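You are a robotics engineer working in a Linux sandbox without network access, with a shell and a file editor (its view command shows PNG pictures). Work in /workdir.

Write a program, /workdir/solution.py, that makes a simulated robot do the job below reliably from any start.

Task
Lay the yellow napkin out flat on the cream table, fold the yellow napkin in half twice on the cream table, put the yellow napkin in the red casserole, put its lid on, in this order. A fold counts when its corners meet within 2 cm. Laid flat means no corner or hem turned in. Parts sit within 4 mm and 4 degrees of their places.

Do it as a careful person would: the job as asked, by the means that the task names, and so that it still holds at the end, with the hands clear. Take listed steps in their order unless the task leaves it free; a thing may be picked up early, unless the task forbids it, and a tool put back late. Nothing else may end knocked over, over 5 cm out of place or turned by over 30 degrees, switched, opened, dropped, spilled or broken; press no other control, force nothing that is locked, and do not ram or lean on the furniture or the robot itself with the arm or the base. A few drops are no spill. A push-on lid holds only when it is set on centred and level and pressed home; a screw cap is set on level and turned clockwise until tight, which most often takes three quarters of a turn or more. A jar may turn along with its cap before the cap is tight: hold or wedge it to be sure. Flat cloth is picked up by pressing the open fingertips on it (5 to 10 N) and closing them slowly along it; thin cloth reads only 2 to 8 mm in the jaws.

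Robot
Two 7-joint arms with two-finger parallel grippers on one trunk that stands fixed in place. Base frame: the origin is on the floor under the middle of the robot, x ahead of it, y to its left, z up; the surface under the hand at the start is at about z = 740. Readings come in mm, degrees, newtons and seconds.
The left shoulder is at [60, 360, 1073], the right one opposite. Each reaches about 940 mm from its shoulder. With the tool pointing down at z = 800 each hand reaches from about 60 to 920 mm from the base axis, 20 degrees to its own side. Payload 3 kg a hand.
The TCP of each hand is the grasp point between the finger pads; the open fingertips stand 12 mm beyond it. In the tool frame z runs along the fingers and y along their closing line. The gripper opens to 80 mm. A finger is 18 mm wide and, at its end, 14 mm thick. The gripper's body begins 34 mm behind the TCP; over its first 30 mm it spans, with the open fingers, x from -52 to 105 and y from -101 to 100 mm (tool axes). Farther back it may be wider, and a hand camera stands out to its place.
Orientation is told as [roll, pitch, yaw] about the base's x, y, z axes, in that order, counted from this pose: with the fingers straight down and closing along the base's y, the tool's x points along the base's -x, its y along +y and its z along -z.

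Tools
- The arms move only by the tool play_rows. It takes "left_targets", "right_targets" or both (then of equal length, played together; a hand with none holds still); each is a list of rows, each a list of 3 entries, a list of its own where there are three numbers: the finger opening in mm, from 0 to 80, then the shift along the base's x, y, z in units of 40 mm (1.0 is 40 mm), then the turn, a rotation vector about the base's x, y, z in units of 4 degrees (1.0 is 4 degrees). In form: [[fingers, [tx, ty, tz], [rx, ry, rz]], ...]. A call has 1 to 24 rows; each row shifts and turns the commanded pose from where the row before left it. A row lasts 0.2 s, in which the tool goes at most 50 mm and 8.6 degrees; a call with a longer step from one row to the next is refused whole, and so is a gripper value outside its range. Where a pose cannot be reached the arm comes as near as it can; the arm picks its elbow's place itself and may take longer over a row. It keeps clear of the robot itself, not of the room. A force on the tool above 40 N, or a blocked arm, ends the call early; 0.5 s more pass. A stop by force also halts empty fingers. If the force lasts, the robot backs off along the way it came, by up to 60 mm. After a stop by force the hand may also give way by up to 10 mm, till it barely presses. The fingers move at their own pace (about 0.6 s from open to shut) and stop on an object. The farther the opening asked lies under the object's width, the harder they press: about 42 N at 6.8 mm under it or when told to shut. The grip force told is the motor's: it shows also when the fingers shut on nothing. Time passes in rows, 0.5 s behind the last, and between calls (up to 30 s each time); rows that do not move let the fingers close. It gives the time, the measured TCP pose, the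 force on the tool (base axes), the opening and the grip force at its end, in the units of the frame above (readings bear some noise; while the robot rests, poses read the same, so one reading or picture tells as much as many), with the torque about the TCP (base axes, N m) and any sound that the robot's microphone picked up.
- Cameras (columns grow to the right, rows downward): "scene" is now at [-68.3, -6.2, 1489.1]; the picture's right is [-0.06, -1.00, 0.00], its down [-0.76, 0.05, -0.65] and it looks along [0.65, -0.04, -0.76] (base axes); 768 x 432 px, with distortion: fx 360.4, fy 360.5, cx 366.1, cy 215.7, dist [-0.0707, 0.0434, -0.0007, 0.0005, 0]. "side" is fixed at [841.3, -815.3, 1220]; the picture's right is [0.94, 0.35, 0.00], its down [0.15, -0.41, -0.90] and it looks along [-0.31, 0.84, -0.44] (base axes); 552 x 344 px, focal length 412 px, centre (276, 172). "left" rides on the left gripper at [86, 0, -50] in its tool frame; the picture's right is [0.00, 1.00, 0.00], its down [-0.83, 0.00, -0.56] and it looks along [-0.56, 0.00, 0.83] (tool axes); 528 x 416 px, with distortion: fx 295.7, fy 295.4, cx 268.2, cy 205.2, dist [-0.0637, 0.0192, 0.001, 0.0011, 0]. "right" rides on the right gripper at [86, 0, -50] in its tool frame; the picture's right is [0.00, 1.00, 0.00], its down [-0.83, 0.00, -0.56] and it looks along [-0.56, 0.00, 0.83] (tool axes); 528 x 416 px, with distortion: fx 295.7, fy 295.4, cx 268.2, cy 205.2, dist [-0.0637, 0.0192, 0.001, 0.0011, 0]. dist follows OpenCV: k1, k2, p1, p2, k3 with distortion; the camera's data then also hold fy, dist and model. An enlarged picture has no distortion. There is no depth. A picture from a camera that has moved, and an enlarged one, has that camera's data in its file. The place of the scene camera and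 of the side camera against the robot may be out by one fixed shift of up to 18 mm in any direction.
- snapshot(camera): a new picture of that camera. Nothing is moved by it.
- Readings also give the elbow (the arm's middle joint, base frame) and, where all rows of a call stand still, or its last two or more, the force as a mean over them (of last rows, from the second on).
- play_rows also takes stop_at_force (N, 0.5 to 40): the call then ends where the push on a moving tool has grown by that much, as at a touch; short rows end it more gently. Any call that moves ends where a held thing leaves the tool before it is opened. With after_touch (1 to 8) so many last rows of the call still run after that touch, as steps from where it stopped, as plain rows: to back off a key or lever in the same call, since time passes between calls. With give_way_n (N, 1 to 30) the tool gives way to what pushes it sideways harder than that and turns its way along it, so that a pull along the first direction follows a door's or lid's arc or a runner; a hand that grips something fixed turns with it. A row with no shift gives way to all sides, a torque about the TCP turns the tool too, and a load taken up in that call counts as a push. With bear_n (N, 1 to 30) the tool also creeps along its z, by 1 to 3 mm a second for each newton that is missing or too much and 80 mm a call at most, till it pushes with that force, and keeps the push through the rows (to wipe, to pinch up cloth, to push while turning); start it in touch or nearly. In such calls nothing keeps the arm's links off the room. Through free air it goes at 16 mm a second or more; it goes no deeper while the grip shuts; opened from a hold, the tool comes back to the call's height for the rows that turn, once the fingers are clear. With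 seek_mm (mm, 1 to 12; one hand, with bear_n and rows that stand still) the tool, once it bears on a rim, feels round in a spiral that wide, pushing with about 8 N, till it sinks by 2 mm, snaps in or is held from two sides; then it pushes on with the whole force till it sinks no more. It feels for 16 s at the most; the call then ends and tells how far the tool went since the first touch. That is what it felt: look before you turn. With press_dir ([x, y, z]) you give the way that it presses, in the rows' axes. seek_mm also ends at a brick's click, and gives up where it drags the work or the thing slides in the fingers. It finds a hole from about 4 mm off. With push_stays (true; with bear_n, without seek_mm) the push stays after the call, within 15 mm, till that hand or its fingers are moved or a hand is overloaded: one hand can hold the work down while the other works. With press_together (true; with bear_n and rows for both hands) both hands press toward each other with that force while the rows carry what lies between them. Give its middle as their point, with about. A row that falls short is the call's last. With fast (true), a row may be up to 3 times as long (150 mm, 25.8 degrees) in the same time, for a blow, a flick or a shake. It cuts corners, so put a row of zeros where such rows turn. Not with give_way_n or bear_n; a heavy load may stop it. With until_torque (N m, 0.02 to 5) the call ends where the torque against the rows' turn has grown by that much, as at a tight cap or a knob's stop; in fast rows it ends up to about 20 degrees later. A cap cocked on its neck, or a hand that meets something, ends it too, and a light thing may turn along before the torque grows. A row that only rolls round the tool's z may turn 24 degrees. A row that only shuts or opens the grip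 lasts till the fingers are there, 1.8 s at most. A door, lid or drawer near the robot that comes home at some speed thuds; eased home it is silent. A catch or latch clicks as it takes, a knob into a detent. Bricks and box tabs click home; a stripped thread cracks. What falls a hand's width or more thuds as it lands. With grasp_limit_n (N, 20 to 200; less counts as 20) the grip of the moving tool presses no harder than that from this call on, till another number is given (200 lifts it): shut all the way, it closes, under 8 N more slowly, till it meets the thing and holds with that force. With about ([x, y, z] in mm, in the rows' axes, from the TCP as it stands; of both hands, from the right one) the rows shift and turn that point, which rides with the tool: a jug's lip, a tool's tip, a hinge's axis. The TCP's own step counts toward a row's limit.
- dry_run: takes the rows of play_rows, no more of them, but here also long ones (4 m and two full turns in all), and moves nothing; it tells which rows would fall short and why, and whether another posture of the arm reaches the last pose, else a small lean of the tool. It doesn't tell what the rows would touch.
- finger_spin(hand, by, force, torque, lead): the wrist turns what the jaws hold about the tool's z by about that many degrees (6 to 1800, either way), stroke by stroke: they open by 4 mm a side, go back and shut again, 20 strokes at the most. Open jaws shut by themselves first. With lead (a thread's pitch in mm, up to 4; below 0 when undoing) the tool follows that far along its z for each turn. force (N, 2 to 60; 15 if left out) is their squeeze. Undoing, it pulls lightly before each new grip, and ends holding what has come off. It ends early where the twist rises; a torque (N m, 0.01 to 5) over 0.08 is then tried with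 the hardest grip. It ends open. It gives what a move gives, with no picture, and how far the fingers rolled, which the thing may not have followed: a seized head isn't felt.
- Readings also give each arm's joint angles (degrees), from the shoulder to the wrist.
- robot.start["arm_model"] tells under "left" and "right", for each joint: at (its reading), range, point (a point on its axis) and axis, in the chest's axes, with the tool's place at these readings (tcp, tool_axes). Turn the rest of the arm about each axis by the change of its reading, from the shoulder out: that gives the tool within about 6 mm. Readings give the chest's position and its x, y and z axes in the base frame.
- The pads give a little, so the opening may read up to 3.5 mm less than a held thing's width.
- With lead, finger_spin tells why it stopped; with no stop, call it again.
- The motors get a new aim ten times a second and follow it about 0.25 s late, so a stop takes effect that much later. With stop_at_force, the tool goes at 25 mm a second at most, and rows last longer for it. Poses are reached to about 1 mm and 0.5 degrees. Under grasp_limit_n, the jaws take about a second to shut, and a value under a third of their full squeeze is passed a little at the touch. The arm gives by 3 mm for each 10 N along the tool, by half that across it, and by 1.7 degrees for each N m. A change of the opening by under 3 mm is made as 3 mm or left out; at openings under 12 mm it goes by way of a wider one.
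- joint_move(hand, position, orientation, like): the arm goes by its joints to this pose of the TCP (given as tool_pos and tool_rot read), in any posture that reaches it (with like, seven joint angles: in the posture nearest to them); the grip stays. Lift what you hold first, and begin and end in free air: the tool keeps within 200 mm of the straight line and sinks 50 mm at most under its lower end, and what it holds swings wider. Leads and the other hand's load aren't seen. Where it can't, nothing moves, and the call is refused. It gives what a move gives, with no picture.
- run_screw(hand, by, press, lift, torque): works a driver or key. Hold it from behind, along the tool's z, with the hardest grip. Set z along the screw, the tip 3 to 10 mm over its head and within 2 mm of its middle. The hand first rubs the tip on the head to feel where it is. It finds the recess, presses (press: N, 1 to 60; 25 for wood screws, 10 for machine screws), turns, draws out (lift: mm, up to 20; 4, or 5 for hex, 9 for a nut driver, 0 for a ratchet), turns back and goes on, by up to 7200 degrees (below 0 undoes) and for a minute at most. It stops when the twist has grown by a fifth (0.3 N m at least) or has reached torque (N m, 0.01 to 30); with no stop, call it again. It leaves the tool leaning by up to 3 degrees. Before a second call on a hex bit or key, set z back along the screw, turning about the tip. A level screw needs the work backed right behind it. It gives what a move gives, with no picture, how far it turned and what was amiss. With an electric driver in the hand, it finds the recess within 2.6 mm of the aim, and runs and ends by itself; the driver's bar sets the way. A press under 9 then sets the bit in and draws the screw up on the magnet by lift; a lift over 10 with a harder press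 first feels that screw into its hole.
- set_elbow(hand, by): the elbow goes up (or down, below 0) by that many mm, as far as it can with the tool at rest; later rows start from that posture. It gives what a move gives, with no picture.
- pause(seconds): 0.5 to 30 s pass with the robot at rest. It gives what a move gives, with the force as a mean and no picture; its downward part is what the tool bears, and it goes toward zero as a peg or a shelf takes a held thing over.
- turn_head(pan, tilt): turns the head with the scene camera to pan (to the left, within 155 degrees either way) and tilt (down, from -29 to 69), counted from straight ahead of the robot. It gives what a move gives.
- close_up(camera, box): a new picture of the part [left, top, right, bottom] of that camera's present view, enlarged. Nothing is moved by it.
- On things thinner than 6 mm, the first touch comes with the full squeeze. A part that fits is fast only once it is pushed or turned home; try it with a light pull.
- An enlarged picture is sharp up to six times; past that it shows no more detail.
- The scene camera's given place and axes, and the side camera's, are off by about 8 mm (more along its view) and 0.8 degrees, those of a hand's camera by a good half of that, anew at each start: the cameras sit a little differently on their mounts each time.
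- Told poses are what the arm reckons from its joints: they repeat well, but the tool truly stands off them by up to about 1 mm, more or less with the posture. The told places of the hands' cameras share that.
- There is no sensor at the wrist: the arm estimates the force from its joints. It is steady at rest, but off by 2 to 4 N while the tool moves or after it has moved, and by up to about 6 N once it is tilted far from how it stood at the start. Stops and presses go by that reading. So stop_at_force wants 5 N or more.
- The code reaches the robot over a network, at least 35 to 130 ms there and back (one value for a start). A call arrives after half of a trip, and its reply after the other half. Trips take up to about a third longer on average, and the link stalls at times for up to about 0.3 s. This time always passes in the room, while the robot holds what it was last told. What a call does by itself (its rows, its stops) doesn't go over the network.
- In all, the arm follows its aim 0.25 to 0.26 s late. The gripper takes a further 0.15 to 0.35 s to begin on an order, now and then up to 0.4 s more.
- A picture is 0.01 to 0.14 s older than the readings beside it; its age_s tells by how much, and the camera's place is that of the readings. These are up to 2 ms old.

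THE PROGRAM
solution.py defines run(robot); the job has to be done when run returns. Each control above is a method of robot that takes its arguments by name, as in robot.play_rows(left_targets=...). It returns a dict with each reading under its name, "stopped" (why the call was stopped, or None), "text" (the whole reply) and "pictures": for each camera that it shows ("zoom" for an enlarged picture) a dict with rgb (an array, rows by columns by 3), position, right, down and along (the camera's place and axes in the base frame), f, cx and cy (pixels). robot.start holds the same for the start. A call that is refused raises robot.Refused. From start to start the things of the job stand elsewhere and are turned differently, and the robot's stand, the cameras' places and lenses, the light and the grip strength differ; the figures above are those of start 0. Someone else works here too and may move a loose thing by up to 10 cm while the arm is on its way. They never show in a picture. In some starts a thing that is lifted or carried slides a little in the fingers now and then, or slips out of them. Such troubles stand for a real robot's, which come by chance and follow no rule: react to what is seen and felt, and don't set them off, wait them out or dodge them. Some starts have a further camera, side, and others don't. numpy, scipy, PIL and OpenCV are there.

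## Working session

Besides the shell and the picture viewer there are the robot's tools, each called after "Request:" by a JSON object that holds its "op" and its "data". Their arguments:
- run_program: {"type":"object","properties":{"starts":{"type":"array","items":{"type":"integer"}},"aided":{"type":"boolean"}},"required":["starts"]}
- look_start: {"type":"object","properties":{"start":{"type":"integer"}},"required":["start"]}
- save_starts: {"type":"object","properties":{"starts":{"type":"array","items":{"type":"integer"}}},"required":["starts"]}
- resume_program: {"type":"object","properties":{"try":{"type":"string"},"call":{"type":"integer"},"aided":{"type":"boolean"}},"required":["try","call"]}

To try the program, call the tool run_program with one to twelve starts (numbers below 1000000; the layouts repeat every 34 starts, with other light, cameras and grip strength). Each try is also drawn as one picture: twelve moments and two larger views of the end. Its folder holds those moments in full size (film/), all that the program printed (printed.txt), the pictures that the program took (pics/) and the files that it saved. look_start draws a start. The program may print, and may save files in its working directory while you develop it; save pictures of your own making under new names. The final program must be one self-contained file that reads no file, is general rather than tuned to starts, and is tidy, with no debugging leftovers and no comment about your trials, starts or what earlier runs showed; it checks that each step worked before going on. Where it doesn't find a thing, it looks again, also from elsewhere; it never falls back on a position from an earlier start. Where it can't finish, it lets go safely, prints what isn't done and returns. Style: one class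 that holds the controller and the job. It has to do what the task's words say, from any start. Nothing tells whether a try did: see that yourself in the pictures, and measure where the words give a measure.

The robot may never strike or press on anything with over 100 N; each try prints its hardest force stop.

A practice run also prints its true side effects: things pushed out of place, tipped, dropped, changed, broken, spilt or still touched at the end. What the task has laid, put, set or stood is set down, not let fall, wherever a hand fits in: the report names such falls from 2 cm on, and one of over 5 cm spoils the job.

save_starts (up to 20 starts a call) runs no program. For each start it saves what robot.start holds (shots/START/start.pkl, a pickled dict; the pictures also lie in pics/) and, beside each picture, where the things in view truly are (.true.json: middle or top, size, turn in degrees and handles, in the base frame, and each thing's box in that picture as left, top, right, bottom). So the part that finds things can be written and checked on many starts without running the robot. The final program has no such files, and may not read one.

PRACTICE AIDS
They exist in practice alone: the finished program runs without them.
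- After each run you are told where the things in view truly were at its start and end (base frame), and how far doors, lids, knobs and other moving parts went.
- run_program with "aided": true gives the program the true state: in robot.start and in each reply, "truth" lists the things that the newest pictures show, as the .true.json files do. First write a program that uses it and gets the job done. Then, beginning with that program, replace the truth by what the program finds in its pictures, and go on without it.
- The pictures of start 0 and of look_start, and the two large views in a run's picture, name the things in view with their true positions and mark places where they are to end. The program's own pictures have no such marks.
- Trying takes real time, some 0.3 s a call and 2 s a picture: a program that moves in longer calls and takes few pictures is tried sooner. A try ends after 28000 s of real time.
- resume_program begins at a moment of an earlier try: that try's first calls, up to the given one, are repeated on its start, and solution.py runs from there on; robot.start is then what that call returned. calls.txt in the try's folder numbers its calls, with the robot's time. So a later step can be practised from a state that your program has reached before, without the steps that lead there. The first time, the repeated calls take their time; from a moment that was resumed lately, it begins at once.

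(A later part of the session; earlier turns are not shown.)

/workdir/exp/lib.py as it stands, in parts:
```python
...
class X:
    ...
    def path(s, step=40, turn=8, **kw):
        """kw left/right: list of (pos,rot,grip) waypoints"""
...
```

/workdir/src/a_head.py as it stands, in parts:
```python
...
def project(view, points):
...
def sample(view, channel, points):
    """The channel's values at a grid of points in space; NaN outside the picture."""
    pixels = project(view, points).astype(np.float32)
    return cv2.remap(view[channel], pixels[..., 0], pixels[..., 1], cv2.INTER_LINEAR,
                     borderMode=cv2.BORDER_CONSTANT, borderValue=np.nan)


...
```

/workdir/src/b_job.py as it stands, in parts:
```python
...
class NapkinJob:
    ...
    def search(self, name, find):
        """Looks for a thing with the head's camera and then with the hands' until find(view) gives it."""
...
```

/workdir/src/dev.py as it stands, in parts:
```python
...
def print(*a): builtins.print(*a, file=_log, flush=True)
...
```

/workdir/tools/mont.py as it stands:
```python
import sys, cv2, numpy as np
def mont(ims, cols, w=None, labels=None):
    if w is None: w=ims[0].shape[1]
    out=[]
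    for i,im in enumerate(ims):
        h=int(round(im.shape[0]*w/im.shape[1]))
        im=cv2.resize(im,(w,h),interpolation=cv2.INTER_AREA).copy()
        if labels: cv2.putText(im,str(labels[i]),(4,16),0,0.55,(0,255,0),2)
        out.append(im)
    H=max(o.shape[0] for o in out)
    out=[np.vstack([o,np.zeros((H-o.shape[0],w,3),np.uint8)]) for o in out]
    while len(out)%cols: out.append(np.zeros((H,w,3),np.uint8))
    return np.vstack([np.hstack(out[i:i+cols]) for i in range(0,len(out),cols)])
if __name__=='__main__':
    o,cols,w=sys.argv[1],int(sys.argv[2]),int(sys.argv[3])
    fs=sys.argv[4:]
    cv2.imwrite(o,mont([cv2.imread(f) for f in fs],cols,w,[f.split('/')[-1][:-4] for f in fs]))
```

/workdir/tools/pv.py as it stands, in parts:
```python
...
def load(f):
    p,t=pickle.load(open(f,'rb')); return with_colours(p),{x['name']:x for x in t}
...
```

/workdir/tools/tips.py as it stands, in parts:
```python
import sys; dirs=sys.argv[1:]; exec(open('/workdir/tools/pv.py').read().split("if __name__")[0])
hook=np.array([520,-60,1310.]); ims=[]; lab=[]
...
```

```bash
cd /workdir; sed -n 420,700p src/b_job.py; cat src/dev.py; ls tools; cat tools/s.sh tools/lg.sh tools/st.sh tools/pv.py tools/ed.py
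```

```text
                   "right": [(self.position("right") + 90 * UP,), ([450, y, 1050], turned(45))]}, step=30)
        width = self.pull_taut(50, 6, 2)

        def station(x, z, lean):
            return {"left": ([x, y + width, z], Rotation.from_euler("x", -30 * lean, degrees=True) * turned(-90, 20 * lean)),
                    "right": ([x, y, z], turned(45 - 40 * lean, 30 * lean))}

        self.carry([station(far, 1040, 0)])
        self.wait(1)
        sheet = np.stack(np.broadcast_arrays(far, np.arange(y - 70, y + 330, 4), np.arange(720, 1080, 4)[:, None]), axis=-1)
        if 16 * (sample(self.glance(15), "yellow", sheet) > 0.16).sum() < 0.57 * NAPKIN ** 2:
            self.carry([station(far - 40, 1150, 0)])
            self.grip(["left"], [50] * 3)
            self.go("left", (self.position("left") + [0, 90, 30],))
            return False
        self.carry([station(far - 10, 1000, 0), station(far - 90, 915, 0), station(self.edge + 60, 820, 0.6),
                    station(self.edge - 15, 778, 1)], step=20)
        self.grip(HANDS, [30, 50, 50])
        self.move({hand: [(self.position(hand) + [-25, 0, 15],), (self.position(hand) + [-10, 0, 70],),
                          (self.position(hand) + [170, 0, 160],)] for hand in HANDS})
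        self.napkin = np.array([self.edge + 90, y + 120, CLOTH_Z])
        self.park("right")
        return True

    def draw_in(self):
        """Presses on the two far corners and draws the overhanging hem on to the table."""
        _, outline = self.see_napkin(380)
        spots = {}
        for hand, side in (("left", 1), ("right", -1)):
            corner = outline[np.argmax(outline @ heading(45 * side))]
            spots[hand] = corner + 36 * heading(bearing(self.napkin - corner)), turned(-90 * side, 5 + 5 * side)
        for z in (900, TABLE_Z + 30, TABLE_Z + 17):
            self.move({hand: [(at(point, z), rotation, 14)] for hand, (point, rotation) in spots.items()})
        self.grip(HANDS, [14] * 3, bear_n=6)
        x = max(self.edge + NAPKIN + 5, 570)
        self.move({hand: [([x, point[1], self.position(hand)[2]], rotation)]
                   for hand, (point, rotation) in spots.items()}, step=12, bear_n=6)
        self.move({hand: [(self.position(hand) + 80 * UP,)] for hand in HANDS})
        self.park("right")
        self.napkin = np.array([x - 120, self.napkin[1], CLOTH_Z])

    def lay_flat(self):
        """Opens the napkin in the air and spreads it on the table; gives its four corners."""
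        holder = self.pick_up()
        for twist in range(8):
            length = self.take_hanging_tip(holder, twist)
            if length < 300 or twist in (2, 5):
                holder = self.hand_over(holder, length)
                continue
            holder, corner = "right", self.lay_triangle(holder, length - 22)
            if corner is not None and self.spread(corner):
                break
        else:
            raise RuntimeError("the napkin does not open")
        self.draw_in()
        corners = flat_corners(*self.see_napkin(400))
        if corners is None:
            raise RuntimeError("the napkin does not lie flat")
        return corners

    # ------------------------------------------------------------ folding

    def see_folded(self, height, sides):
        """The folded napkin's corners, anticlockwise from the near right one, and its yaw."""
        self.wait(1)
        _, outline = self.see_napkin(height)
        corners, yaw = box_corners(outline, 0)
        if not folded_to(outline, corners, sides):
            raise RuntimeError("the fold's corners do not meet")
        return corners, yaw

    def first_fold(self, corners):
        """Lifts the flat napkin by its middle line and lays it down with one half on the other."""
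        right, left = corners[:2].mean(axis=0), corners[2:].mean(axis=0)
        yaw = bearing(left - right)
        spots = {"right": (right + 25 * heading(yaw), yaw), "left": (left - 25 * heading(yaw), yaw - 180)}
        self.carry([{hand: (at(point, 900) + 30 * heading(turn + 180), turned(turn))
                     for hand, (point, turn) in spots.items()}], step=38)
        if self.pinch(spots, 56, 7):
            raise RuntimeError("the flat napkin could not be pinched")
        width = span(spots["left"][0], spots["right"][0])

        def station(x, z, tilt):
            return {"left": ([self.edge + x, self.line + width, z], turned(-90, tilt)),
                    "right": ([self.edge + x, self.line, z], turned(90, tilt))}

        self.carry([{hand: (at(point, 850),) for hand, (point, _) in spots.items()}, station(150, 935, 10)])
        width = self.pull_taut(25, 5, 3)
        end = max(190.0, 490 - self.edge)
        self.carry([station(-15, 935, 45), station(-15, 830, 45), station(50, 815, 40), station(130, 785, 25),
                    station(end, 764, 15)])
        self.check_holding(*HANDS)
        self.move({hand: [(None, None, 24), (None,), (self.position(hand) + [22, 0, 12],),
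                          (self.position(hand) + [22, 0, 60],)] for hand in HANDS}, step=15)
        self.park("right")
        self.napkin = np.array([self.edge + end - 50, self.line + 120, CLOTH_Z])
        return self.see_folded(330, [(136, 158), (282, 318), (136, 158), (282, 308)])

    def line_up_strip(self, corners, yaw):
        """Slides the strip round until one end hangs over the table's edge. Gives the two ends of its
        open side and how far that side hangs over."""
        y, open_side = FOLDING_LANE, span(corners[0], corners[3])
        goal = self.edge + (open_side + span(corners[1], corners[2])) / 2 - OVERHANG
        self.slide(corners[[0, 3]].mean(axis=0) + 68 * heading(yaw) + 20 * heading(yaw + 90), yaw,
                   [([self.edge + 230, y - 90], 55), ([self.edge + 170, y], 90), ([goal - 172, y], 90)], 80)
        self.napkin = np.array([goal - NAPKIN / 2, y, CLOTH_Z])
        for _ in range(5):
            near, far, far_fold, _ = box_corners(self.see_napkin(350)[1], 0)[0]
            end, yaw = (far + far_fold) / 2, bearing(far - near)
            if abs(yaw) < 3 and abs(end[0] - goal) < 4:
                return near, far, self.edge + open_side - far[0]
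            self.slide(end - 146 * heading(yaw) - 6 * heading(yaw + 90), yaw + 90, [([goal - 147, y], 90)], 80)
        raise RuntimeError("the strip does not lie square to the table's edge")

    def second_fold(self, near, far, overhang):
        """Takes the strip's overhanging end and lays its corners on those of the far end."""
        self.take_overhang(near[1] + 62)
        start, end = self.edge - 5, far[0] - overhang - 1
        arc = []
        for share in np.arange(1, 9) / 8:
            rotation = turned(90, -75 + 105 * share)
            tip = np.array([start + (end - start) * (1 - np.cos(np.pi * share)) / 2, near[1] + 62 + (far - near)[1] * share,
                            CLOTH_Z + 20 * share + 0.4 * (end - start) * np.sin(np.pi * share)])
            arc.append((tip - FINGERTIP * fingers(rotation), rotation))
        self.go("left", *arc, (tip + (FINGERTIP - 1) * UP, turned(90)), step=20)
        self.check_holding("left")
        self.grip(["left"], [20, 45, 70, 70])
        self.go("left", (self.position("left") + 60 * UP,), step=15)
        self.napkin = np.array([far[0] - 70, FOLDING_LANE, CLOTH_Z])
        return self.see_folded(280, [(138, 161), (138, 160), (136, 164), (138, 174)])

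    # ------------------------------------------------------------ the casserole

    def over_pot(self, back, z):
        """A waypoint on the casserole's diagonal, that far back from its middle."""
        return at(self.pot + back * heading(self.pot_yaw + 135), z), turned(self.pot_yaw + 45)

    def stow(self, corners, yaw):
        """Takes the folded napkin by its four corners together and lays it in the casserole."""
        y, overhang = FOLDING_LANE, 40.0
        self.slide(corners[1] + 88 * heading(yaw + 135), yaw + 90,
                   [([self.edge + 150, y], 30), ([self.edge + 120, y], -45), ([self.edge - overhang + 88, y], -45)], 50)
        self.napkin = np.array([self.edge + 60, y, CLOTH_Z])
        _, outline = self.see_napkin(300)
        if not 28 < self.edge - outline[:, 0].min() < 60:
            raise RuntimeError("the napkin's corners do not reach over the table's edge")
        self.take_overhang(outline[outline[:, 0] < self.edge - 12, 1].mean())
        here = self.position("left")
        self.go("left", (here + [30, 0, 60], turned(90, -55)), ([self.edge + 110, here[1], 900], turned(90, -15)),
                ([470, 500, 1000], turned(45)), step=25)
        for _ in range(4):
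            self.go("left", self.over_pot(97, 1000), step=25)
            self.wait(1)
            seen = seek_rim(self.glance(0))
            if seen is None or span(seen[0] + self.head_error, self.pot) < 18:
                break
            self.pot, self.pot_yaw = seen[0] + self.head_error, seen[1]
        self.check_holding("left")
        self.go("left", *[self.over_pot(*place) for place in ((97, 930), (89, 913), (47, 869), (-7, 802), (-38, 783))], step=15)
        self.go("left", (None, None, 16), (None,), self.over_pot(-84, 783), self.over_pot(-84, 850), step=12)
        self.napkin = at(self.pot, CLOTH_Z)
        view, _ = self.sight_rim("left", np.zeros(3), 270, 0)
        outline, _ = napkin_outline(view, RIM_Z)
        if outline is None or off_square(outline, self.pot, self.pot_yaw, RIM_HALF).max() > 0:
            raise RuntimeError("the napkin is not inside the casserole")

    def see_lid(self, hand, place):
        """The middle of the lid's plate and its rotation, seen from above; None if it is not there."""
        view = self.look(hand, at(place, RIM_Z), 290)
        for z in (place[2], TABLE_Z + LID_PLATE, RIM_Z, TABLE_Z + 45):
            square = seek_square(view, z, hollow=False)
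            pose = square and fit_lid(view, *square)
            if pose:
                return pose
        return None

    def find_lid(self):
        """The nearer hand and the lid's pose as it sees it."""
        for _ in range(4):
            if self.lid is None:
                self.lid = self.search("lid", lambda view: seek_square(view, TABLE_Z + LID_PLATE, hollow=False)
                                       or seek_square(view, RIM_Z, hollow=False))[0]
            hand, other = HANDS if self.lid[1] > 0 else HANDS[::-1]
            self.park(other)
            pose = self.see_lid(hand, self.lid)
            aimed, self.lid = self.lid, pose and pose[0]
            if pose and span(aimed, self.lid) < 40:
                return hand, pose[1]
        raise RuntimeError("the lid is not clear to see")

    def move_lid(self, hand, turn, goal, goal_yaw):
        """Takes the lid by its knob and holds it level, with the middle of its plate just over the goal."""
        lean, yaw = lean_and_yaw(turn)
        if lean.magnitude() < np.radians(4):
            lean = Rotation.identity()
        knob = self.lid + lean.apply(UP) * LID_GRIP
        rotation = within_reach(hand, knob, lean * turned(bearing(knob - SHOULDER[hand]) / 2))
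        axis = fingers(rotation)
        self.go(hand, (knob - 70 * axis, rotation, 66), (knob - 32 * axis,))
        if not self.go(hand, (knob,), step=5, stop_at_force=12):
            raise RuntimeError("the fingers did not get round the knob")
        self.grip([hand], [0, 0, 0])
        if abs(self.gap(hand) - KNOB) > 4:
            raise RuntimeError("the knob is not in the fingers")
        rotation = turned(wrap(goal_yaw - yaw, 90)) * lean.inv() * rotation
        self.lid, seat = goal, goal + LID_GRIP * UP
        high = max(knob[2] + 20, RIM_Z + LID_PLATE + LID_GRIP + 20)
        self.go(hand, (at(knob, high), lean.inv() * self.rotation(hand)), (at(seat, high), rotation), step=25)
        self.go(hand, (seat + 22 * UP,), step=20)

    def release_lid(self, hand):
        """Lowers the lid, if the hand holds it, until it rests, and lets go of it."""
        if self.opening[hand] == 0 and self.gap(hand) > KNOB / 2:
            self.go(hand, (at(self.position(hand), TABLE_Z + LID_PLATE),), step=3, stop_at_force=8)
        self.grip([hand], [66, 66])
        self.go(hand, (self.position(hand) - 60 * fingers(self.rotation(hand)),))

    def put_lid_on(self):
        """Sets the lid on until it is seen to sit level and centred; now and then it is set aside
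        for a fresh look at the casserole."""
        for attempt in range(12):
            hand, turn = self.find_lid()
            lean, yaw = lean_and_yaw(turn)
            seat = at(self.pot, RIM_Z - LID_SINK + LID_PLATE)
            if span(self.lid, seat) < 3.5 and abs(self.lid[2] - seat[2]) < 4 \
                    and abs(wrap(yaw - self.pot_yaw, 90)) < 3 and lean.magnitude() < np.radians(1.8):
                return
            aside = attempt % 3 == 2 and span(self.lid, seat) < 220
            goal = np.array([500, self.pot[1] + 290, TABLE_Z + LID_PLATE]) if aside else seat
            try:
                self.move_lid(hand, turn, goal, self.pot_yaw)
            except self.troubles as trouble:
                print(f"Trying the lid again: {trouble}")
            self.release_lid(hand)
            if aside:
                self.sight_rim(hand, np.zeros(3), 270, 0)
        raise RuntimeError("the lid does not sit on the casserole")

    def do_napkin(self):
        self.find_napkin()
        for _ in range(self.TRIES):
            try:
                flat = self.lay_flat()
                strip = self.first_fold(flat)
                square = self.second_fold(*self.line_up_strip(*strip))
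                self.stow(*square)
                return
            except self.troubles as trouble:
                print(f"Starting over with the napkin: {trouble}")
                self.let_go()
        raise RuntimeError("too many tries went wrong")

    TRIES = 2

    def run(self):
        self.survey()
        self.do_napkin()
        self.put_lid_on()
        self.park(*HANDS)


def run(robot):
    NapkinJob(robot).run()


# ================================================================ development only
import pickle, traceback, sys, builtins
np.set_printoptions(precision=1, suppress=True, linewidth=200)
_log = open('log.txt', 'w')
def print(*a): builtins.print(*a, file=_log, flush=True)
class Spy:
    def __init__(s, robot): s.r = robot; s.start = robot.start; s.Refused = robot.Refused; s.truth = {}; s.t = 0; s.n = 0; s.keep(robot.start)
    def keep(s, o):
        t = o.get('truth')
        if t: s.truth.update({x['name']: x for x in (t['things'] if isinstance(t, dict) else t)})
        s.t = o.get('t', s.t)
    def __getattr__(s, name):
        def call(**k):
            o = getattr(s.r, name)(**k); s.n += 1; s.keep(o)
            if o.get('stopped') and 'stop_at_force' not in k: print('STOP', s.n, round(s.t), o['stopped'][:150])
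            if name != 'dry_run' and 'short by' in o.get('text', ''): print('SHORT', s.n, [l for l in o['text'].split('\n') if 'short by' in l][0][-110:], np.round(o['left_joint angles']), np.round(o['right_joint angles']))
            return o
        return call
def _oc(job):
    n = job.robot.truth.get('yellow napkin')
    return None if n is None else np.array(n['own_corners'], float)
def _state(job):
    n = job.robot.truth.get('yellow napkin')
    if n is None: return ''
    oc = _oc(job); D = np.linalg.norm(oc[:, None] - oc[None], axis=2)
    return f"open {n['lies_open']} top {n['top_z']:.0f} pair {np.sort(D + 999 * np.eye(4), 1)[:, 0].max():.0f} all {D.max():.0f} oc {oc.astype(int).tolist()}"
class Dev(NapkinJob):
    k = 0
    def picture(s, camera):
        v = super().picture(camera); s.k += 1
        f = sys._getframe(1); names = []
        while f and len(names) < 8:
            if f.f_code.co_name not in ('look', 'wrapped', 'see_napkin', 'see_folded', 'glance', '<listcomp>', 'picture'): names.append(f.f_code.co_name)
            f = f.f_back
        tag = names[0]
        if tag == 'sight_rim' and names[1] == 'stow': tag = 'inpot'
        if tag != 'sight_rim' or SAVE_ALL:
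            pickle.dump(({a: b for a, b in v.items() if a not in ('light', 'yellow', 'red')}, list(s.robot.truth.values())), open(f'v{s.k:02d}_{tag}_{camera}.pkl', 'wb'))
        if tag not in ('sight_rim', 'search', 'survey', 'see_lid') and not (tag == 'take_hanging_tip' and abs(v['eye'][0] - 450) > 30): print(f'  pic {s.k} call {s.robot.n} {tag}', _state(s))
        return v
_bc = box_corners
def box_corners(outline, yaw):
    c, y = _bc(outline, yaw); print('  box', c[:, :2].round().astype(int).tolist(), np.linalg.norm(c - np.roll(c, -1, 0), axis=1).round(), round(area(outline) / area(c), 3)); return c, y
def _wrap(name):
    inner = getattr(NapkinJob, name)
    def wrapped(s, *a, **k):
        try: r = inner(s, *a, **k)
        except Exception as e:
            if not getattr(e, 'seen', 0): print('FAIL', name, s.robot.n, round(s.robot.t), repr(e)[:160]); e.seen = 1
            raise
        extra = ''
        if name in ('calibrate', 'survey'): extra = f"pot {s.pot} {s.pot_yaw:.1f} true {s.robot.truth.get('hot box', {}).get('top')} edge {s.edge} mount {s.mount[a[0]] if a else ''}"
        if name in ('pinch', 'take_overhang', 'take_hanging_tip', 'pull_taut'): extra = f"gaps {s.gap('left')} {s.gap('right')} L {s.position('left')} R {s.position('right')}"
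        if name == 'find_lid': extra = f"{s.lid} {r[1].as_euler('zyx', degrees=True)} true { {k: v for k, v in s.robot.truth.get('red casserole lid', {}).items() if k in ('centre', 'yaw', 'tilt')} } pot {s.pot} {s.pot_yaw:.1f} {s.robot.truth.get('red casserole', {}).get('centre')}"
        if name == 'release_lid': extra = f'{s.position(a[0])}'
        if name in JOINTS: extra += f" q {np.round(s.reading['left_joint angles']).astype(int).tolist()} {np.round(s.reading['right_joint angles']).astype(int).tolist()}"
        if name == 'survey': print('STATE', repr(dict(mount={k: v.round(3).tolist() for k, v in s.mount.items()}, pot=s.pot.round(2).tolist(), pot_yaw=round(float(s.pot_yaw), 2), edge=float(s.edge), line=float(s.line), head_error=s.head_error.round(1).tolist())))
        print(name, s.robot.n, round(s.robot.t), '' if r is None or isinstance(r, (dict, tuple, np.ndarray)) else r, extra)
        return r
    setattr(Dev, name, wrapped)
for _n in 'calibrate survey lay_down let_go pinch pull_taut take_overhang take_hanging_tip pick_up hand_over find_lid lay_triangle spread draw_in lay_flat first_fold second_fold stow release_lid put_lid_on'.split():
    if hasattr(NapkinJob, _n): _wrap(_n)
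SAVE_ALL = False
JOINTS = ('take_hanging_tip', 'spread', 'first_fold', 'second_fold', 'stow')
def restore(job, st):
    job.mount = {k: np.array(v) for k, v in st['mount'].items()}; job.pot = np.array(st['pot']); job.pot_yaw = st['pot_yaw']; job.edge = st['edge']; job.line = st['line']; job.head_error = np.array(st.get('head_error', [0, 0, 0.]))
    if 'left_tool_pos' not in job.reading: job.wait(0.5)
    for h in HANDS: job.opening[h] = 0.0 if job.reading[h + '_grasp_force'] > 5 else min(80.0, float(round(job.gap(h))))
    print('STATE', st)
def run(robot):
    job = Dev(Spy(robot))
    try: DEV(job)
    except Exception: print('EXC', traceback.format_exc()[-600:])
def DEV(job): job.run()
build.sh
cell.py
crop.py
ed.py
geo.py
kin.py
lg.sh
mk.sh
mont.py
orth.py
pv.py
rep.sh
rv.sh
s.sh
st.sh
sum.sh
t_cal.py
tips.py
#!/bin/bash
# short summary of a run
/workdir/tools/lg.sh $1 "^pinch.*\[\]|^pull|^draw|pic.*(pick_u|lay_tri|draw_in|spread|line_up| stow)|^take_over|^first_fold|^second_fold|^lay_down${2:+|$2}" 230 | sed 's/ q \[.*//; s/ oc \[.*//; s/RuntimeError//; s/box \[\[.*\]\] /box /; s/ call [0-9]*//; s/open \(.*\) top/\1 top/; s/gaps//; s/take_hanging_tip/tip/' | cut -c1-150
#!/bin/bash
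# lg.sh RUN "exclude pattern" width
for d in $(ls -d /workdir/runs/$1* | sort -V); do echo == ${d##*_}; grep -vE "^(  File|    |Traceback|$)|calibrate|STATE|survey|^pick_up|^lay_tri|^lay_flat|^Starting|pic.*take_hang|^let_go|${2:-^zzz}" $d/log.txt | sed 's/np.float64//g; s/ L \[.*R \[[^]]*\]//; s/\([0-9]\.[0-9]\)[0-9]\{5,\}/\1/g; s/, /,/g' | cut -c1-${3:-150}; done
#!/bin/bash
grep -m1 '^STATE' /workdir/runs/$1/log.txt | cut -c7-
# pv.py out cols half files... : calibrated top views with outline, corners and truth
import sys,glob,pickle; sys.path.insert(0,'/workdir/tools')
exec(open('/workdir/src/a_head.py').read())
from mont import mont
np.set_printoptions(precision=1,suppress=True,linewidth=200)
def load(f):
    p,t=pickle.load(open(f,'rb')); return with_colours(p),{x['name']:x for x in t}
def topview(f,half=230,n=400,raw=False):
    v,t=load(f); o,w=napkin_outline(v)
    if raw or o is None: return np.ascontiguousarray(v['rgb'][...,::-1])
    c=box_around(o)[0]; g=np.linspace(half,-half,n); uv=project(v,level_grid(c[0]+g,c[1]+g,742.)).astype(np.float32)
    im=cv2.remap(np.ascontiguousarray(v['rgb'][...,::-1]),uv[...,0],uv[...,1],cv2.INTER_CUBIC)
    P=lambda q:(int((half-(q[1]-c[1]))*n/2/half),int((half-(q[0]-c[0]))*n/2/half))
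    for q in o[::9]: cv2.circle(im,P(q),0,(0,255,0),1)
    for k in outline_corners(v,o): cv2.putText(im,'%.2f'%k['real'],(P(k['point'])[0]-15,P(k['point'])[1]+16),0,0.45,(0,0,0),1)
    for i,q in enumerate(t.get('yellow napkin',{}).get('own_corners',[])): cv2.circle(im,P(q),3,(255,0,0),1); cv2.putText(im,str(i),P(q),0,0.5,(255,0,0),1)
    return im
if __name__=='__main__':
    fs=sys.argv[3:]; cols=int(sys.argv[1]); half=float(sys.argv[2])
    cv2.imwrite('/workdir/view/m0.png',mont([topview(f,half,raw=half==0) for f in fs],cols,min(400,1800//cols),[f.split('/')[-2].replace('start','')+' '+f.split('/')[-1][:11] for f in fs]))
class Ed:
    def __init__(s,f): s.f=f; s.s=open(f).read()
    def rep(s,a,b):
        assert s.s.count(a)==1,(s.s.count(a),a)
        s.s=s.s.replace(a,b)
    def between(s,a,b,new):
        assert s.s.count(a)==1,(s.s.count(a),a)
        i=s.s.index(a); j=s.s.index(b,i); s.s=s.s[:i]+new+s.s[j:]
    def save(s): open(s.f,'w').write(s.s)
```

```bash
cd /workdir; ls runs | tail -20; ls runs/093_start125; cat runs/093_start125/printed.txt | head -100
```

```text
084_start118
085_start114
086_start114
087_start114
088_start114
089_start119
089_start120
089_start121
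089_start122
089_start123
089_start124
090_start121
091_start114
092_start120
093_start119
093_start120
093_start122
093_start123
093_start124
093_start125
calls.txt
film
film.png
log.txt
pics
printed.txt
solution.py
v01_search_scene.pkl
v10_search_scene.pkl
v11_survey_left.pkl
v12_search_scene.pkl
v13_pick_up_right.pkl
v14_take_hanging_tip_left.pkl
v15_take_hanging_tip_left.pkl
v16_take_hanging_tip_left.pkl
v17_take_hanging_tip_left.pkl
v18_take_hanging_tip_left.pkl
v19_take_hanging_tip_left.pkl
v20_take_hanging_tip_left.pkl
v21_take_hanging_tip_left.pkl
v22_take_hanging_tip_left.pkl
v23_take_hanging_tip_left.pkl
v24_take_hanging_tip_left.pkl
v25_take_hanging_tip_left.pkl
v26_lay_triangle_left.pkl
v27_spread_scene.pkl
v28_draw_in_left.pkl
v29_search_scene.pkl
v30_search_scene.pkl
v31_search_scene.pkl
v32_search_left.pkl
v33_search_left.pkl
v34_search_left.pkl
v35_search_left.pkl
v36_search_left.pkl
v37_search_left.pkl
v38_search_right.pkl
v39_search_right.pkl
v40_search_right.pkl
v41_search_right.pkl
v42_pick_up_left.pkl
v43_search_scene.pkl
v44_search_scene.pkl
v45_search_scene.pkl
v46_search_left.pkl
v47_search_left.pkl
v48_search_left.pkl
v49_search_left.pkl
v50_search_left.pkl
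v51_search_left.pkl
v52_search_right.pkl
v53_search_right.pkl
v54_search_right.pkl
v55_search_right.pkl
```

```bash
cd /workdir; cut -c1-230 runs/093_start125/log.txt | head -50; python3 tools/pv.py 4 0 runs/093_start125/v13*.pkl runs/093_start125/v15*.pkl runs/093_start125/v18*.pkl runs/093_start125/v21*.pkl runs/093_start125/v24*.pkl runs/093_start125/v26*.pkl runs/093_start125/v27*.pkl runs/093_start125/v28*.pkl
```

```text
calibrate 12 16  pot [414.3 -70.1 810. ] 0.0 true [415.0, -70.0, 748.0] edge None mount [-4.2  0.6 -2.3  0.  -0.  -0.2]
calibrate 21 35  pot [414.9 -70.3 810. ] 0.2 true [415.0, -70.0, 748.0] edge None mount [ 1.2 -0.7 -9.4 -0.3  0.4  0. ]
STATE {'mount': {'left': [1.242, -0.703, -9.398, -0.304, 0.409, 0.04], 'right': [-4.234, 0.563, -2.333, 0.034, -0.042, -0.195], 'scene': [0.0, 0.0, 0.0, 0.0, 0.0, 0.0]}, 'pot': [414.89, -70.29, 810.0], 'pot_yaw': 0.17, 'edge': 253
survey 27 42  pot [414.9 -70.3 810. ] 0.2 true [415.0, -70.0, 748.0] edge 253.5 mount 
  pic 13 call 33 pick_up open 0.53 top 766 pair 185 all 403 oc [[543, -300, 741], [440, -396, 743], [624, -232, 748], [809, -233, 749]]
pinch 39 61 ['right'] gaps 80.0 0.0 L [ 430.   589.4 1059.6] R [ 478.8 -386.6  764.8]
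pinch 46 72 [] gaps 80.0 12.5 L [ 430.   589.4 1059.6] R [ 478.9 -385.4  765. ]
pick_up 46 72 right 
  pic 16 call 57 take_hanging_tip open 0.14 top 1315 pair 162 all 315 oc [[510, -4, 1056], [502, -27, 1286], [539, -11, 1129], [523, -125, 987]]
  pic 19 call 68 take_hanging_tip open 0.13 top 1315 pair 157 all 329 oc [[533, -37, 1049], [528, -22, 1287], [569, -4, 1137], [539, -149, 984]]
  pic 22 call 79 take_hanging_tip open 0.14 top 1314 pair 151 all 322 oc [[526, -53, 1043], [538, -26, 1276], [595, -42, 1137], [489, -144, 980]]
  pic 25 call 90 take_hanging_tip open 0.13 top 1311 pair 144 all 289 oc [[501, -61, 1036], [517, -66, 1249], [513, 17, 1131], [599, -101, 974]]
take_hanging_tip 92 140 344.8428872898876 gaps 2.0 12.1 L [ 597.8 -102.7  996.7] R [ 520.5  -59.5 1309.8] q [42, 29, -14, 108, 109, 67, -136] [5, 2, 29, 81, -1, 97, 34]
  pic 26 call 98 lay_triangle open 0.58 top 776 pair 223 all 324 oc [[544, 435, 741], [372, 287, 741], [418, 411, 741], [309, 605, 741]]
lay_triangle 98 157  
pinch 104 174 [] gaps 2.3 12.1 L [502.7 437.8 764.7] R [333.9 275.3 764. ]
pull_taut 107 180 258.5032688381329 gaps 2.3 12.5 L [ 450.1  535.6 1049.4] R [ 448.8  277.1 1050.1]
  pic 27 call 111 spread open 0.17 top 1057 pair 232 all 307 oc [[544, 562, 1011], [556, 287, 975], [585, 288, 879], [525, 480, 795]]
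spread 115 199 True  q [-10, 5, -23, 133, 14, 77, -136] [-12, -28, -5, 148, -3, 59, -16]
  pic 28 call 117 draw_in open 0.47 top 47 pair 190 all 333 oc [[249, 599, 1], [206, 415, 6], [198, 270, 17], [392, 453, 1]]
FAIL draw_in 148 246 RuntimeError('the napkin is nowhere to be seen')
Starting over with the napkin: the napkin is nowhere to be seen
let_go 154 252  
  pic 42 call 156 pick_up open 0.47 top 47 pair 190 all 333 oc [[249, 599, 1], [206, 415, 6], [198, 270, 17], [392, 453, 1]]
FAIL pick_up 187 297 RuntimeError('the napkin is nowhere to be seen')
Starting over with the napkin: the napkin is nowhere to be seen
let_go 193 303  
EXC Traceback (most recent call last):
  File "solution.py", line 1182, in run
    try: DEV(job)
         ~~~^^^^^
  File "solution.py", line 1184, in DEV
    def DEV(job): job.run()
                  ~~~~~~~^^
  File "solution.py", line 1102, in run
    self.do_napkin()
    ~~~~~~~~~~~~~~^^
  File "solution.py", line 1096, in do_napkin
    raise RuntimeError("too many tries went wrong")
RuntimeError: too many tries went wrong
```

View /workdir/view/m0.png

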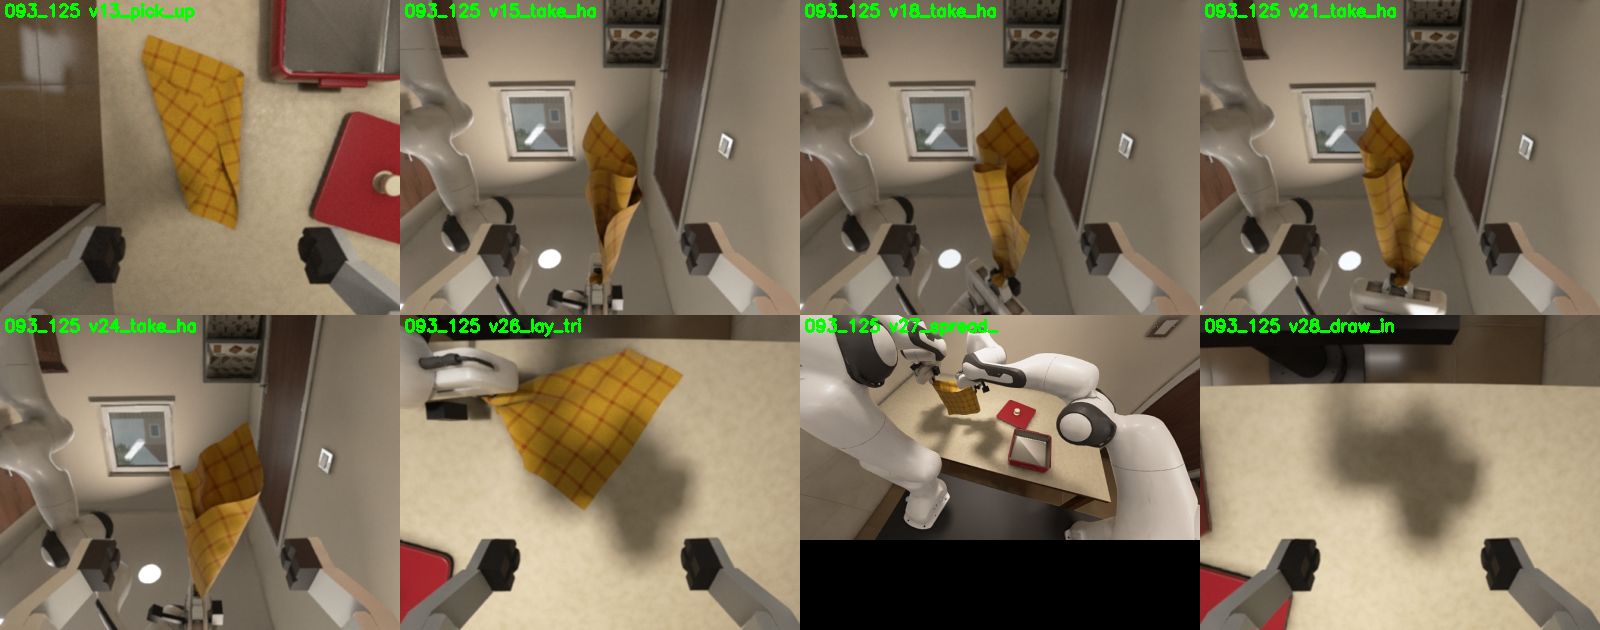

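```bash
cd /workdir; ls runs/*/v*spread_scene.pkl | wc -l; cat > tools/hang.py <<'E'
import sys,glob,pickle,re; sys.path.insert(0,'/workdir/tools')
exec(open('/workdir/tools/pv.py').read().split("if __name__")[0])
ims=[];labs=[]
for f in sys.argv[1:]:
    d=f.rsplit('/',1)[0]; log=open(d+'/log.txt').read()
    st=eval(re.search(r'STATE (.*)',log)[1]); v,t=load(f)
    y=st['line']; far=max(540.,st['edge']+260)
    ys=np.arange(y+330,y-70,-2.); zs=np.arange(1080,720,-2.)
    g=np.stack(np.broadcast_arrays(far,ys[None,:],zs[:,None]),axis=-1)
    m=np.nan_to_num(sample(v,'yellow',g))>0.16
    uv=project(v,g).astype(np.float32); im=cv2.remap(np.ascontiguousarray(v['rgb'][...,::-1]),uv[...,0],uv[...,1],cv2.INTER_CUBIC)
    im=cv2.resize(im,None,fx=1.5,fy=1.5)
    k=int(f.split('/v')[-1][:2]); after=log.split(f'pic {k} call')[1].split('\n')
    res=[l for l in after if l.startswith('spread')][:1]
    nxt=[l for l in after if 'lay_flat' in l and 'pic' in l][:1]
    prof=[int(1040-zs[np.flatnonzero(m[:,np.argmin(abs(ys-(y+dy)))])].min()) if m[:,np.argmin(abs(ys-(y+dy)))].any() else 0 for dy in range(0,260,25)]
    print(f.split('/')[1],k,round(4*m.sum()/290**2,2),prof,res and res[0].split()[3],nxt and nxt[0].split('open')[1][:5],[int(1040-c[2]) for c in t['yellow napkin']['own_corners']])
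    ims.append(im);labs.append(d.split('/')[-1].replace('start','')+' %d'%k)
cv2.imwrite('/workdir/view/m0.png',mont(ims,6,300,labs))
E
python3 tools/hang.py runs/*/v*spread_scene.pkl; grep -h "^pinch\|^take_hanging" runs/08[4-9]*/log.txt runs/09*/log.txt | sed 's/ L \[.*//' | awk '{print $1, $(NF-1), $NF}' | tr ' ' '\n' | grep -E '^[0-9.]+$' | awk '$1<20' | sort -n | uniq -c | awk '{printf "%s:%s ", $2,$1}'
```

```text
32
074_start107 26 0.82 [28, 268, 266, 254, 254, 254, 254, 252, 244, 242, 240] [] [] [264, 23, 29, 254]
074_start108 17 0.78 [260, 254, 246, 246, 246, 244, 240, 240, 244, 246, 216] [] [] [257, 22, 29, 254]
074_start109 17 0.85 [290, 296, 292, 286, 284, 282, 276, 272, 268, 272, 278] [] [] [259, 27, 28, 251]
074_start110 17 0.79 [270, 270, 264, 258, 252, 252, 250, 244, 242, 246, 248] [] [] [248, 26, 31, 254]
074_start111 17 0.8 [106, 250, 246, 238, 240, 242, 236, 232, 234, 232, 236] [] [] [267, 24, 25, 254]
074_start112 18 0.73 [210, 222, 236, 242, 250, 256, 254, 246, 250, 240, 68] [] [] [26, 22, 231, 251]
077_start107 17 0.76 [268, 268, 252, 250, 250, 252, 242, 242, 246, 246, 236] True [] [250, 24, 29, 255]
077_start108 21 0.75 [250, 244, 238, 240, 242, 236, 236, 234, 234, 228, 0] True [] [259, 19, 28, 254]
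077_start109 17 0.7 [40, 288, 286, 284, 284, 280, 286, 294, 302, 300, 74] True [] [265, 16, 14, 256]
077_start110 21 0.79 [26, 270, 268, 256, 254, 256, 250, 246, 242, 240, 244] True [] [260, 21, 29, 253]
077_start111 17 0.81 [122, 254, 254, 244, 238, 240, 236, 232, 230, 232, 238] True [] [265, 22, 27, 255]
077_start112 18 0.83 [278, 274, 268, 272, 266, 262, 258, 258, 260, 262, 206] [] [] [257, 26, 29, 256]
081_start107 17 0.81 [148, 260, 254, 246, 248, 252, 250, 242, 242, 248, 252] True [] [259, 26, 29, 255]
081_start108 21 0.74 [256, 248, 242, 242, 240, 236, 232, 234, 238, 230, 0] True [] [261, 21, 29, 255]
081_start109 17 0.82 [0, 302, 298, 280, 282, 282, 278, 272, 270, 270, 274] True [] [263, 26, 29, 254]
081_start110 17 0.75 [254, 256, 250, 246, 240, 240, 238, 236, 236, 238, 242] True [] [251, 26, 30, 254]
081_start111 17 0.81 [256, 262, 256, 256, 252, 246, 244, 238, 236, 238, 238] True [] [257, 27, 29, 256]
081_start112 18 0.81 [270, 268, 262, 260, 260, 258, 254, 248, 248, 252, 254] True [] [259, 26, 28, 253]
083_start107 23 0.78 [224, 248, 258, 260, 256, 262, 272, 276, 280, 282, 280] True [] [22, 25, 275, 251]
083_start109 17 0.82 [158, 272, 264, 270, 268, 268, 268, 266, 264, 272, 280] True [] [20, 19, 275, 244]
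083_start110 17 0.72 [210, 234, 246, 252, 258, 264, 268, 272, 282, 276, 268] True [] [266, 11, -4, 270]
083_start111 17 0.73 [220, 230, 230, 236, 236, 240, 236, 234, 220, 218, 220] True [] [18, 19, 255, 250]
083_start112 18 0.78 [242, 256, 262, 264, 262, 272, 272, 280, 282, 278, 40] True [] [15, 15, 273, 249]
093_start119 35 0.57 [0, 152, 174, 206, 222, 228, 238, 246, 246, 168, 58] False  0.84 [27, 11, 173, 254]
093_start119 55 0.62 [0, 180, 228, 234, 238, 238, 238, 238, 232, 242, 252] True  0.84 [257, 33, -16, 212]
093_start120 18 0.82 [176, 270, 282, 282, 280, 282, 290, 290, 288, 294, 302] True  1.0  [18, 15, 273, 250]
093_start122 18 0.65 [230, 236, 238, 240, 240, 236, 228, 220, 216, 0, 0] True  1.0  [30, 16, 255, 250]
093_start123 18 0.48 [30, 144, 178, 198, 208, 216, 224, 230, 230, 66, 0] False  1.0  [22, 18, 143, 251]
093_start123 26 0.51 [44, 168, 192, 206, 212, 218, 226, 234, 242, 66, 0] False  1.0  [19, 13, 148, 251]
093_start123 37 0.7 [194, 212, 226, 234, 242, 248, 252, 254, 258, 252, 44] True  1.0  [29, -6, 209, 249]
093_start124 18 0.83 [0, 312, 314, 318, 318, 318, 318, 318, 318, 318, 294] True  1.0  [21, 21, 276, 247]
093_start125 27 0.6 [194, 204, 216, 226, 234, 236, 240, 250, 260, 120, 40] True [] [29, 65, 161, 245]
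0.0:7 1.6:11 1.7:31 1.8:16 1.9:2 2.0:63 2.1:15 2.2:21 2.3:31 2.4:2 2.5:3 2.6:2 3.0:2 7.8:1 12.1:2 12.5:1 
```

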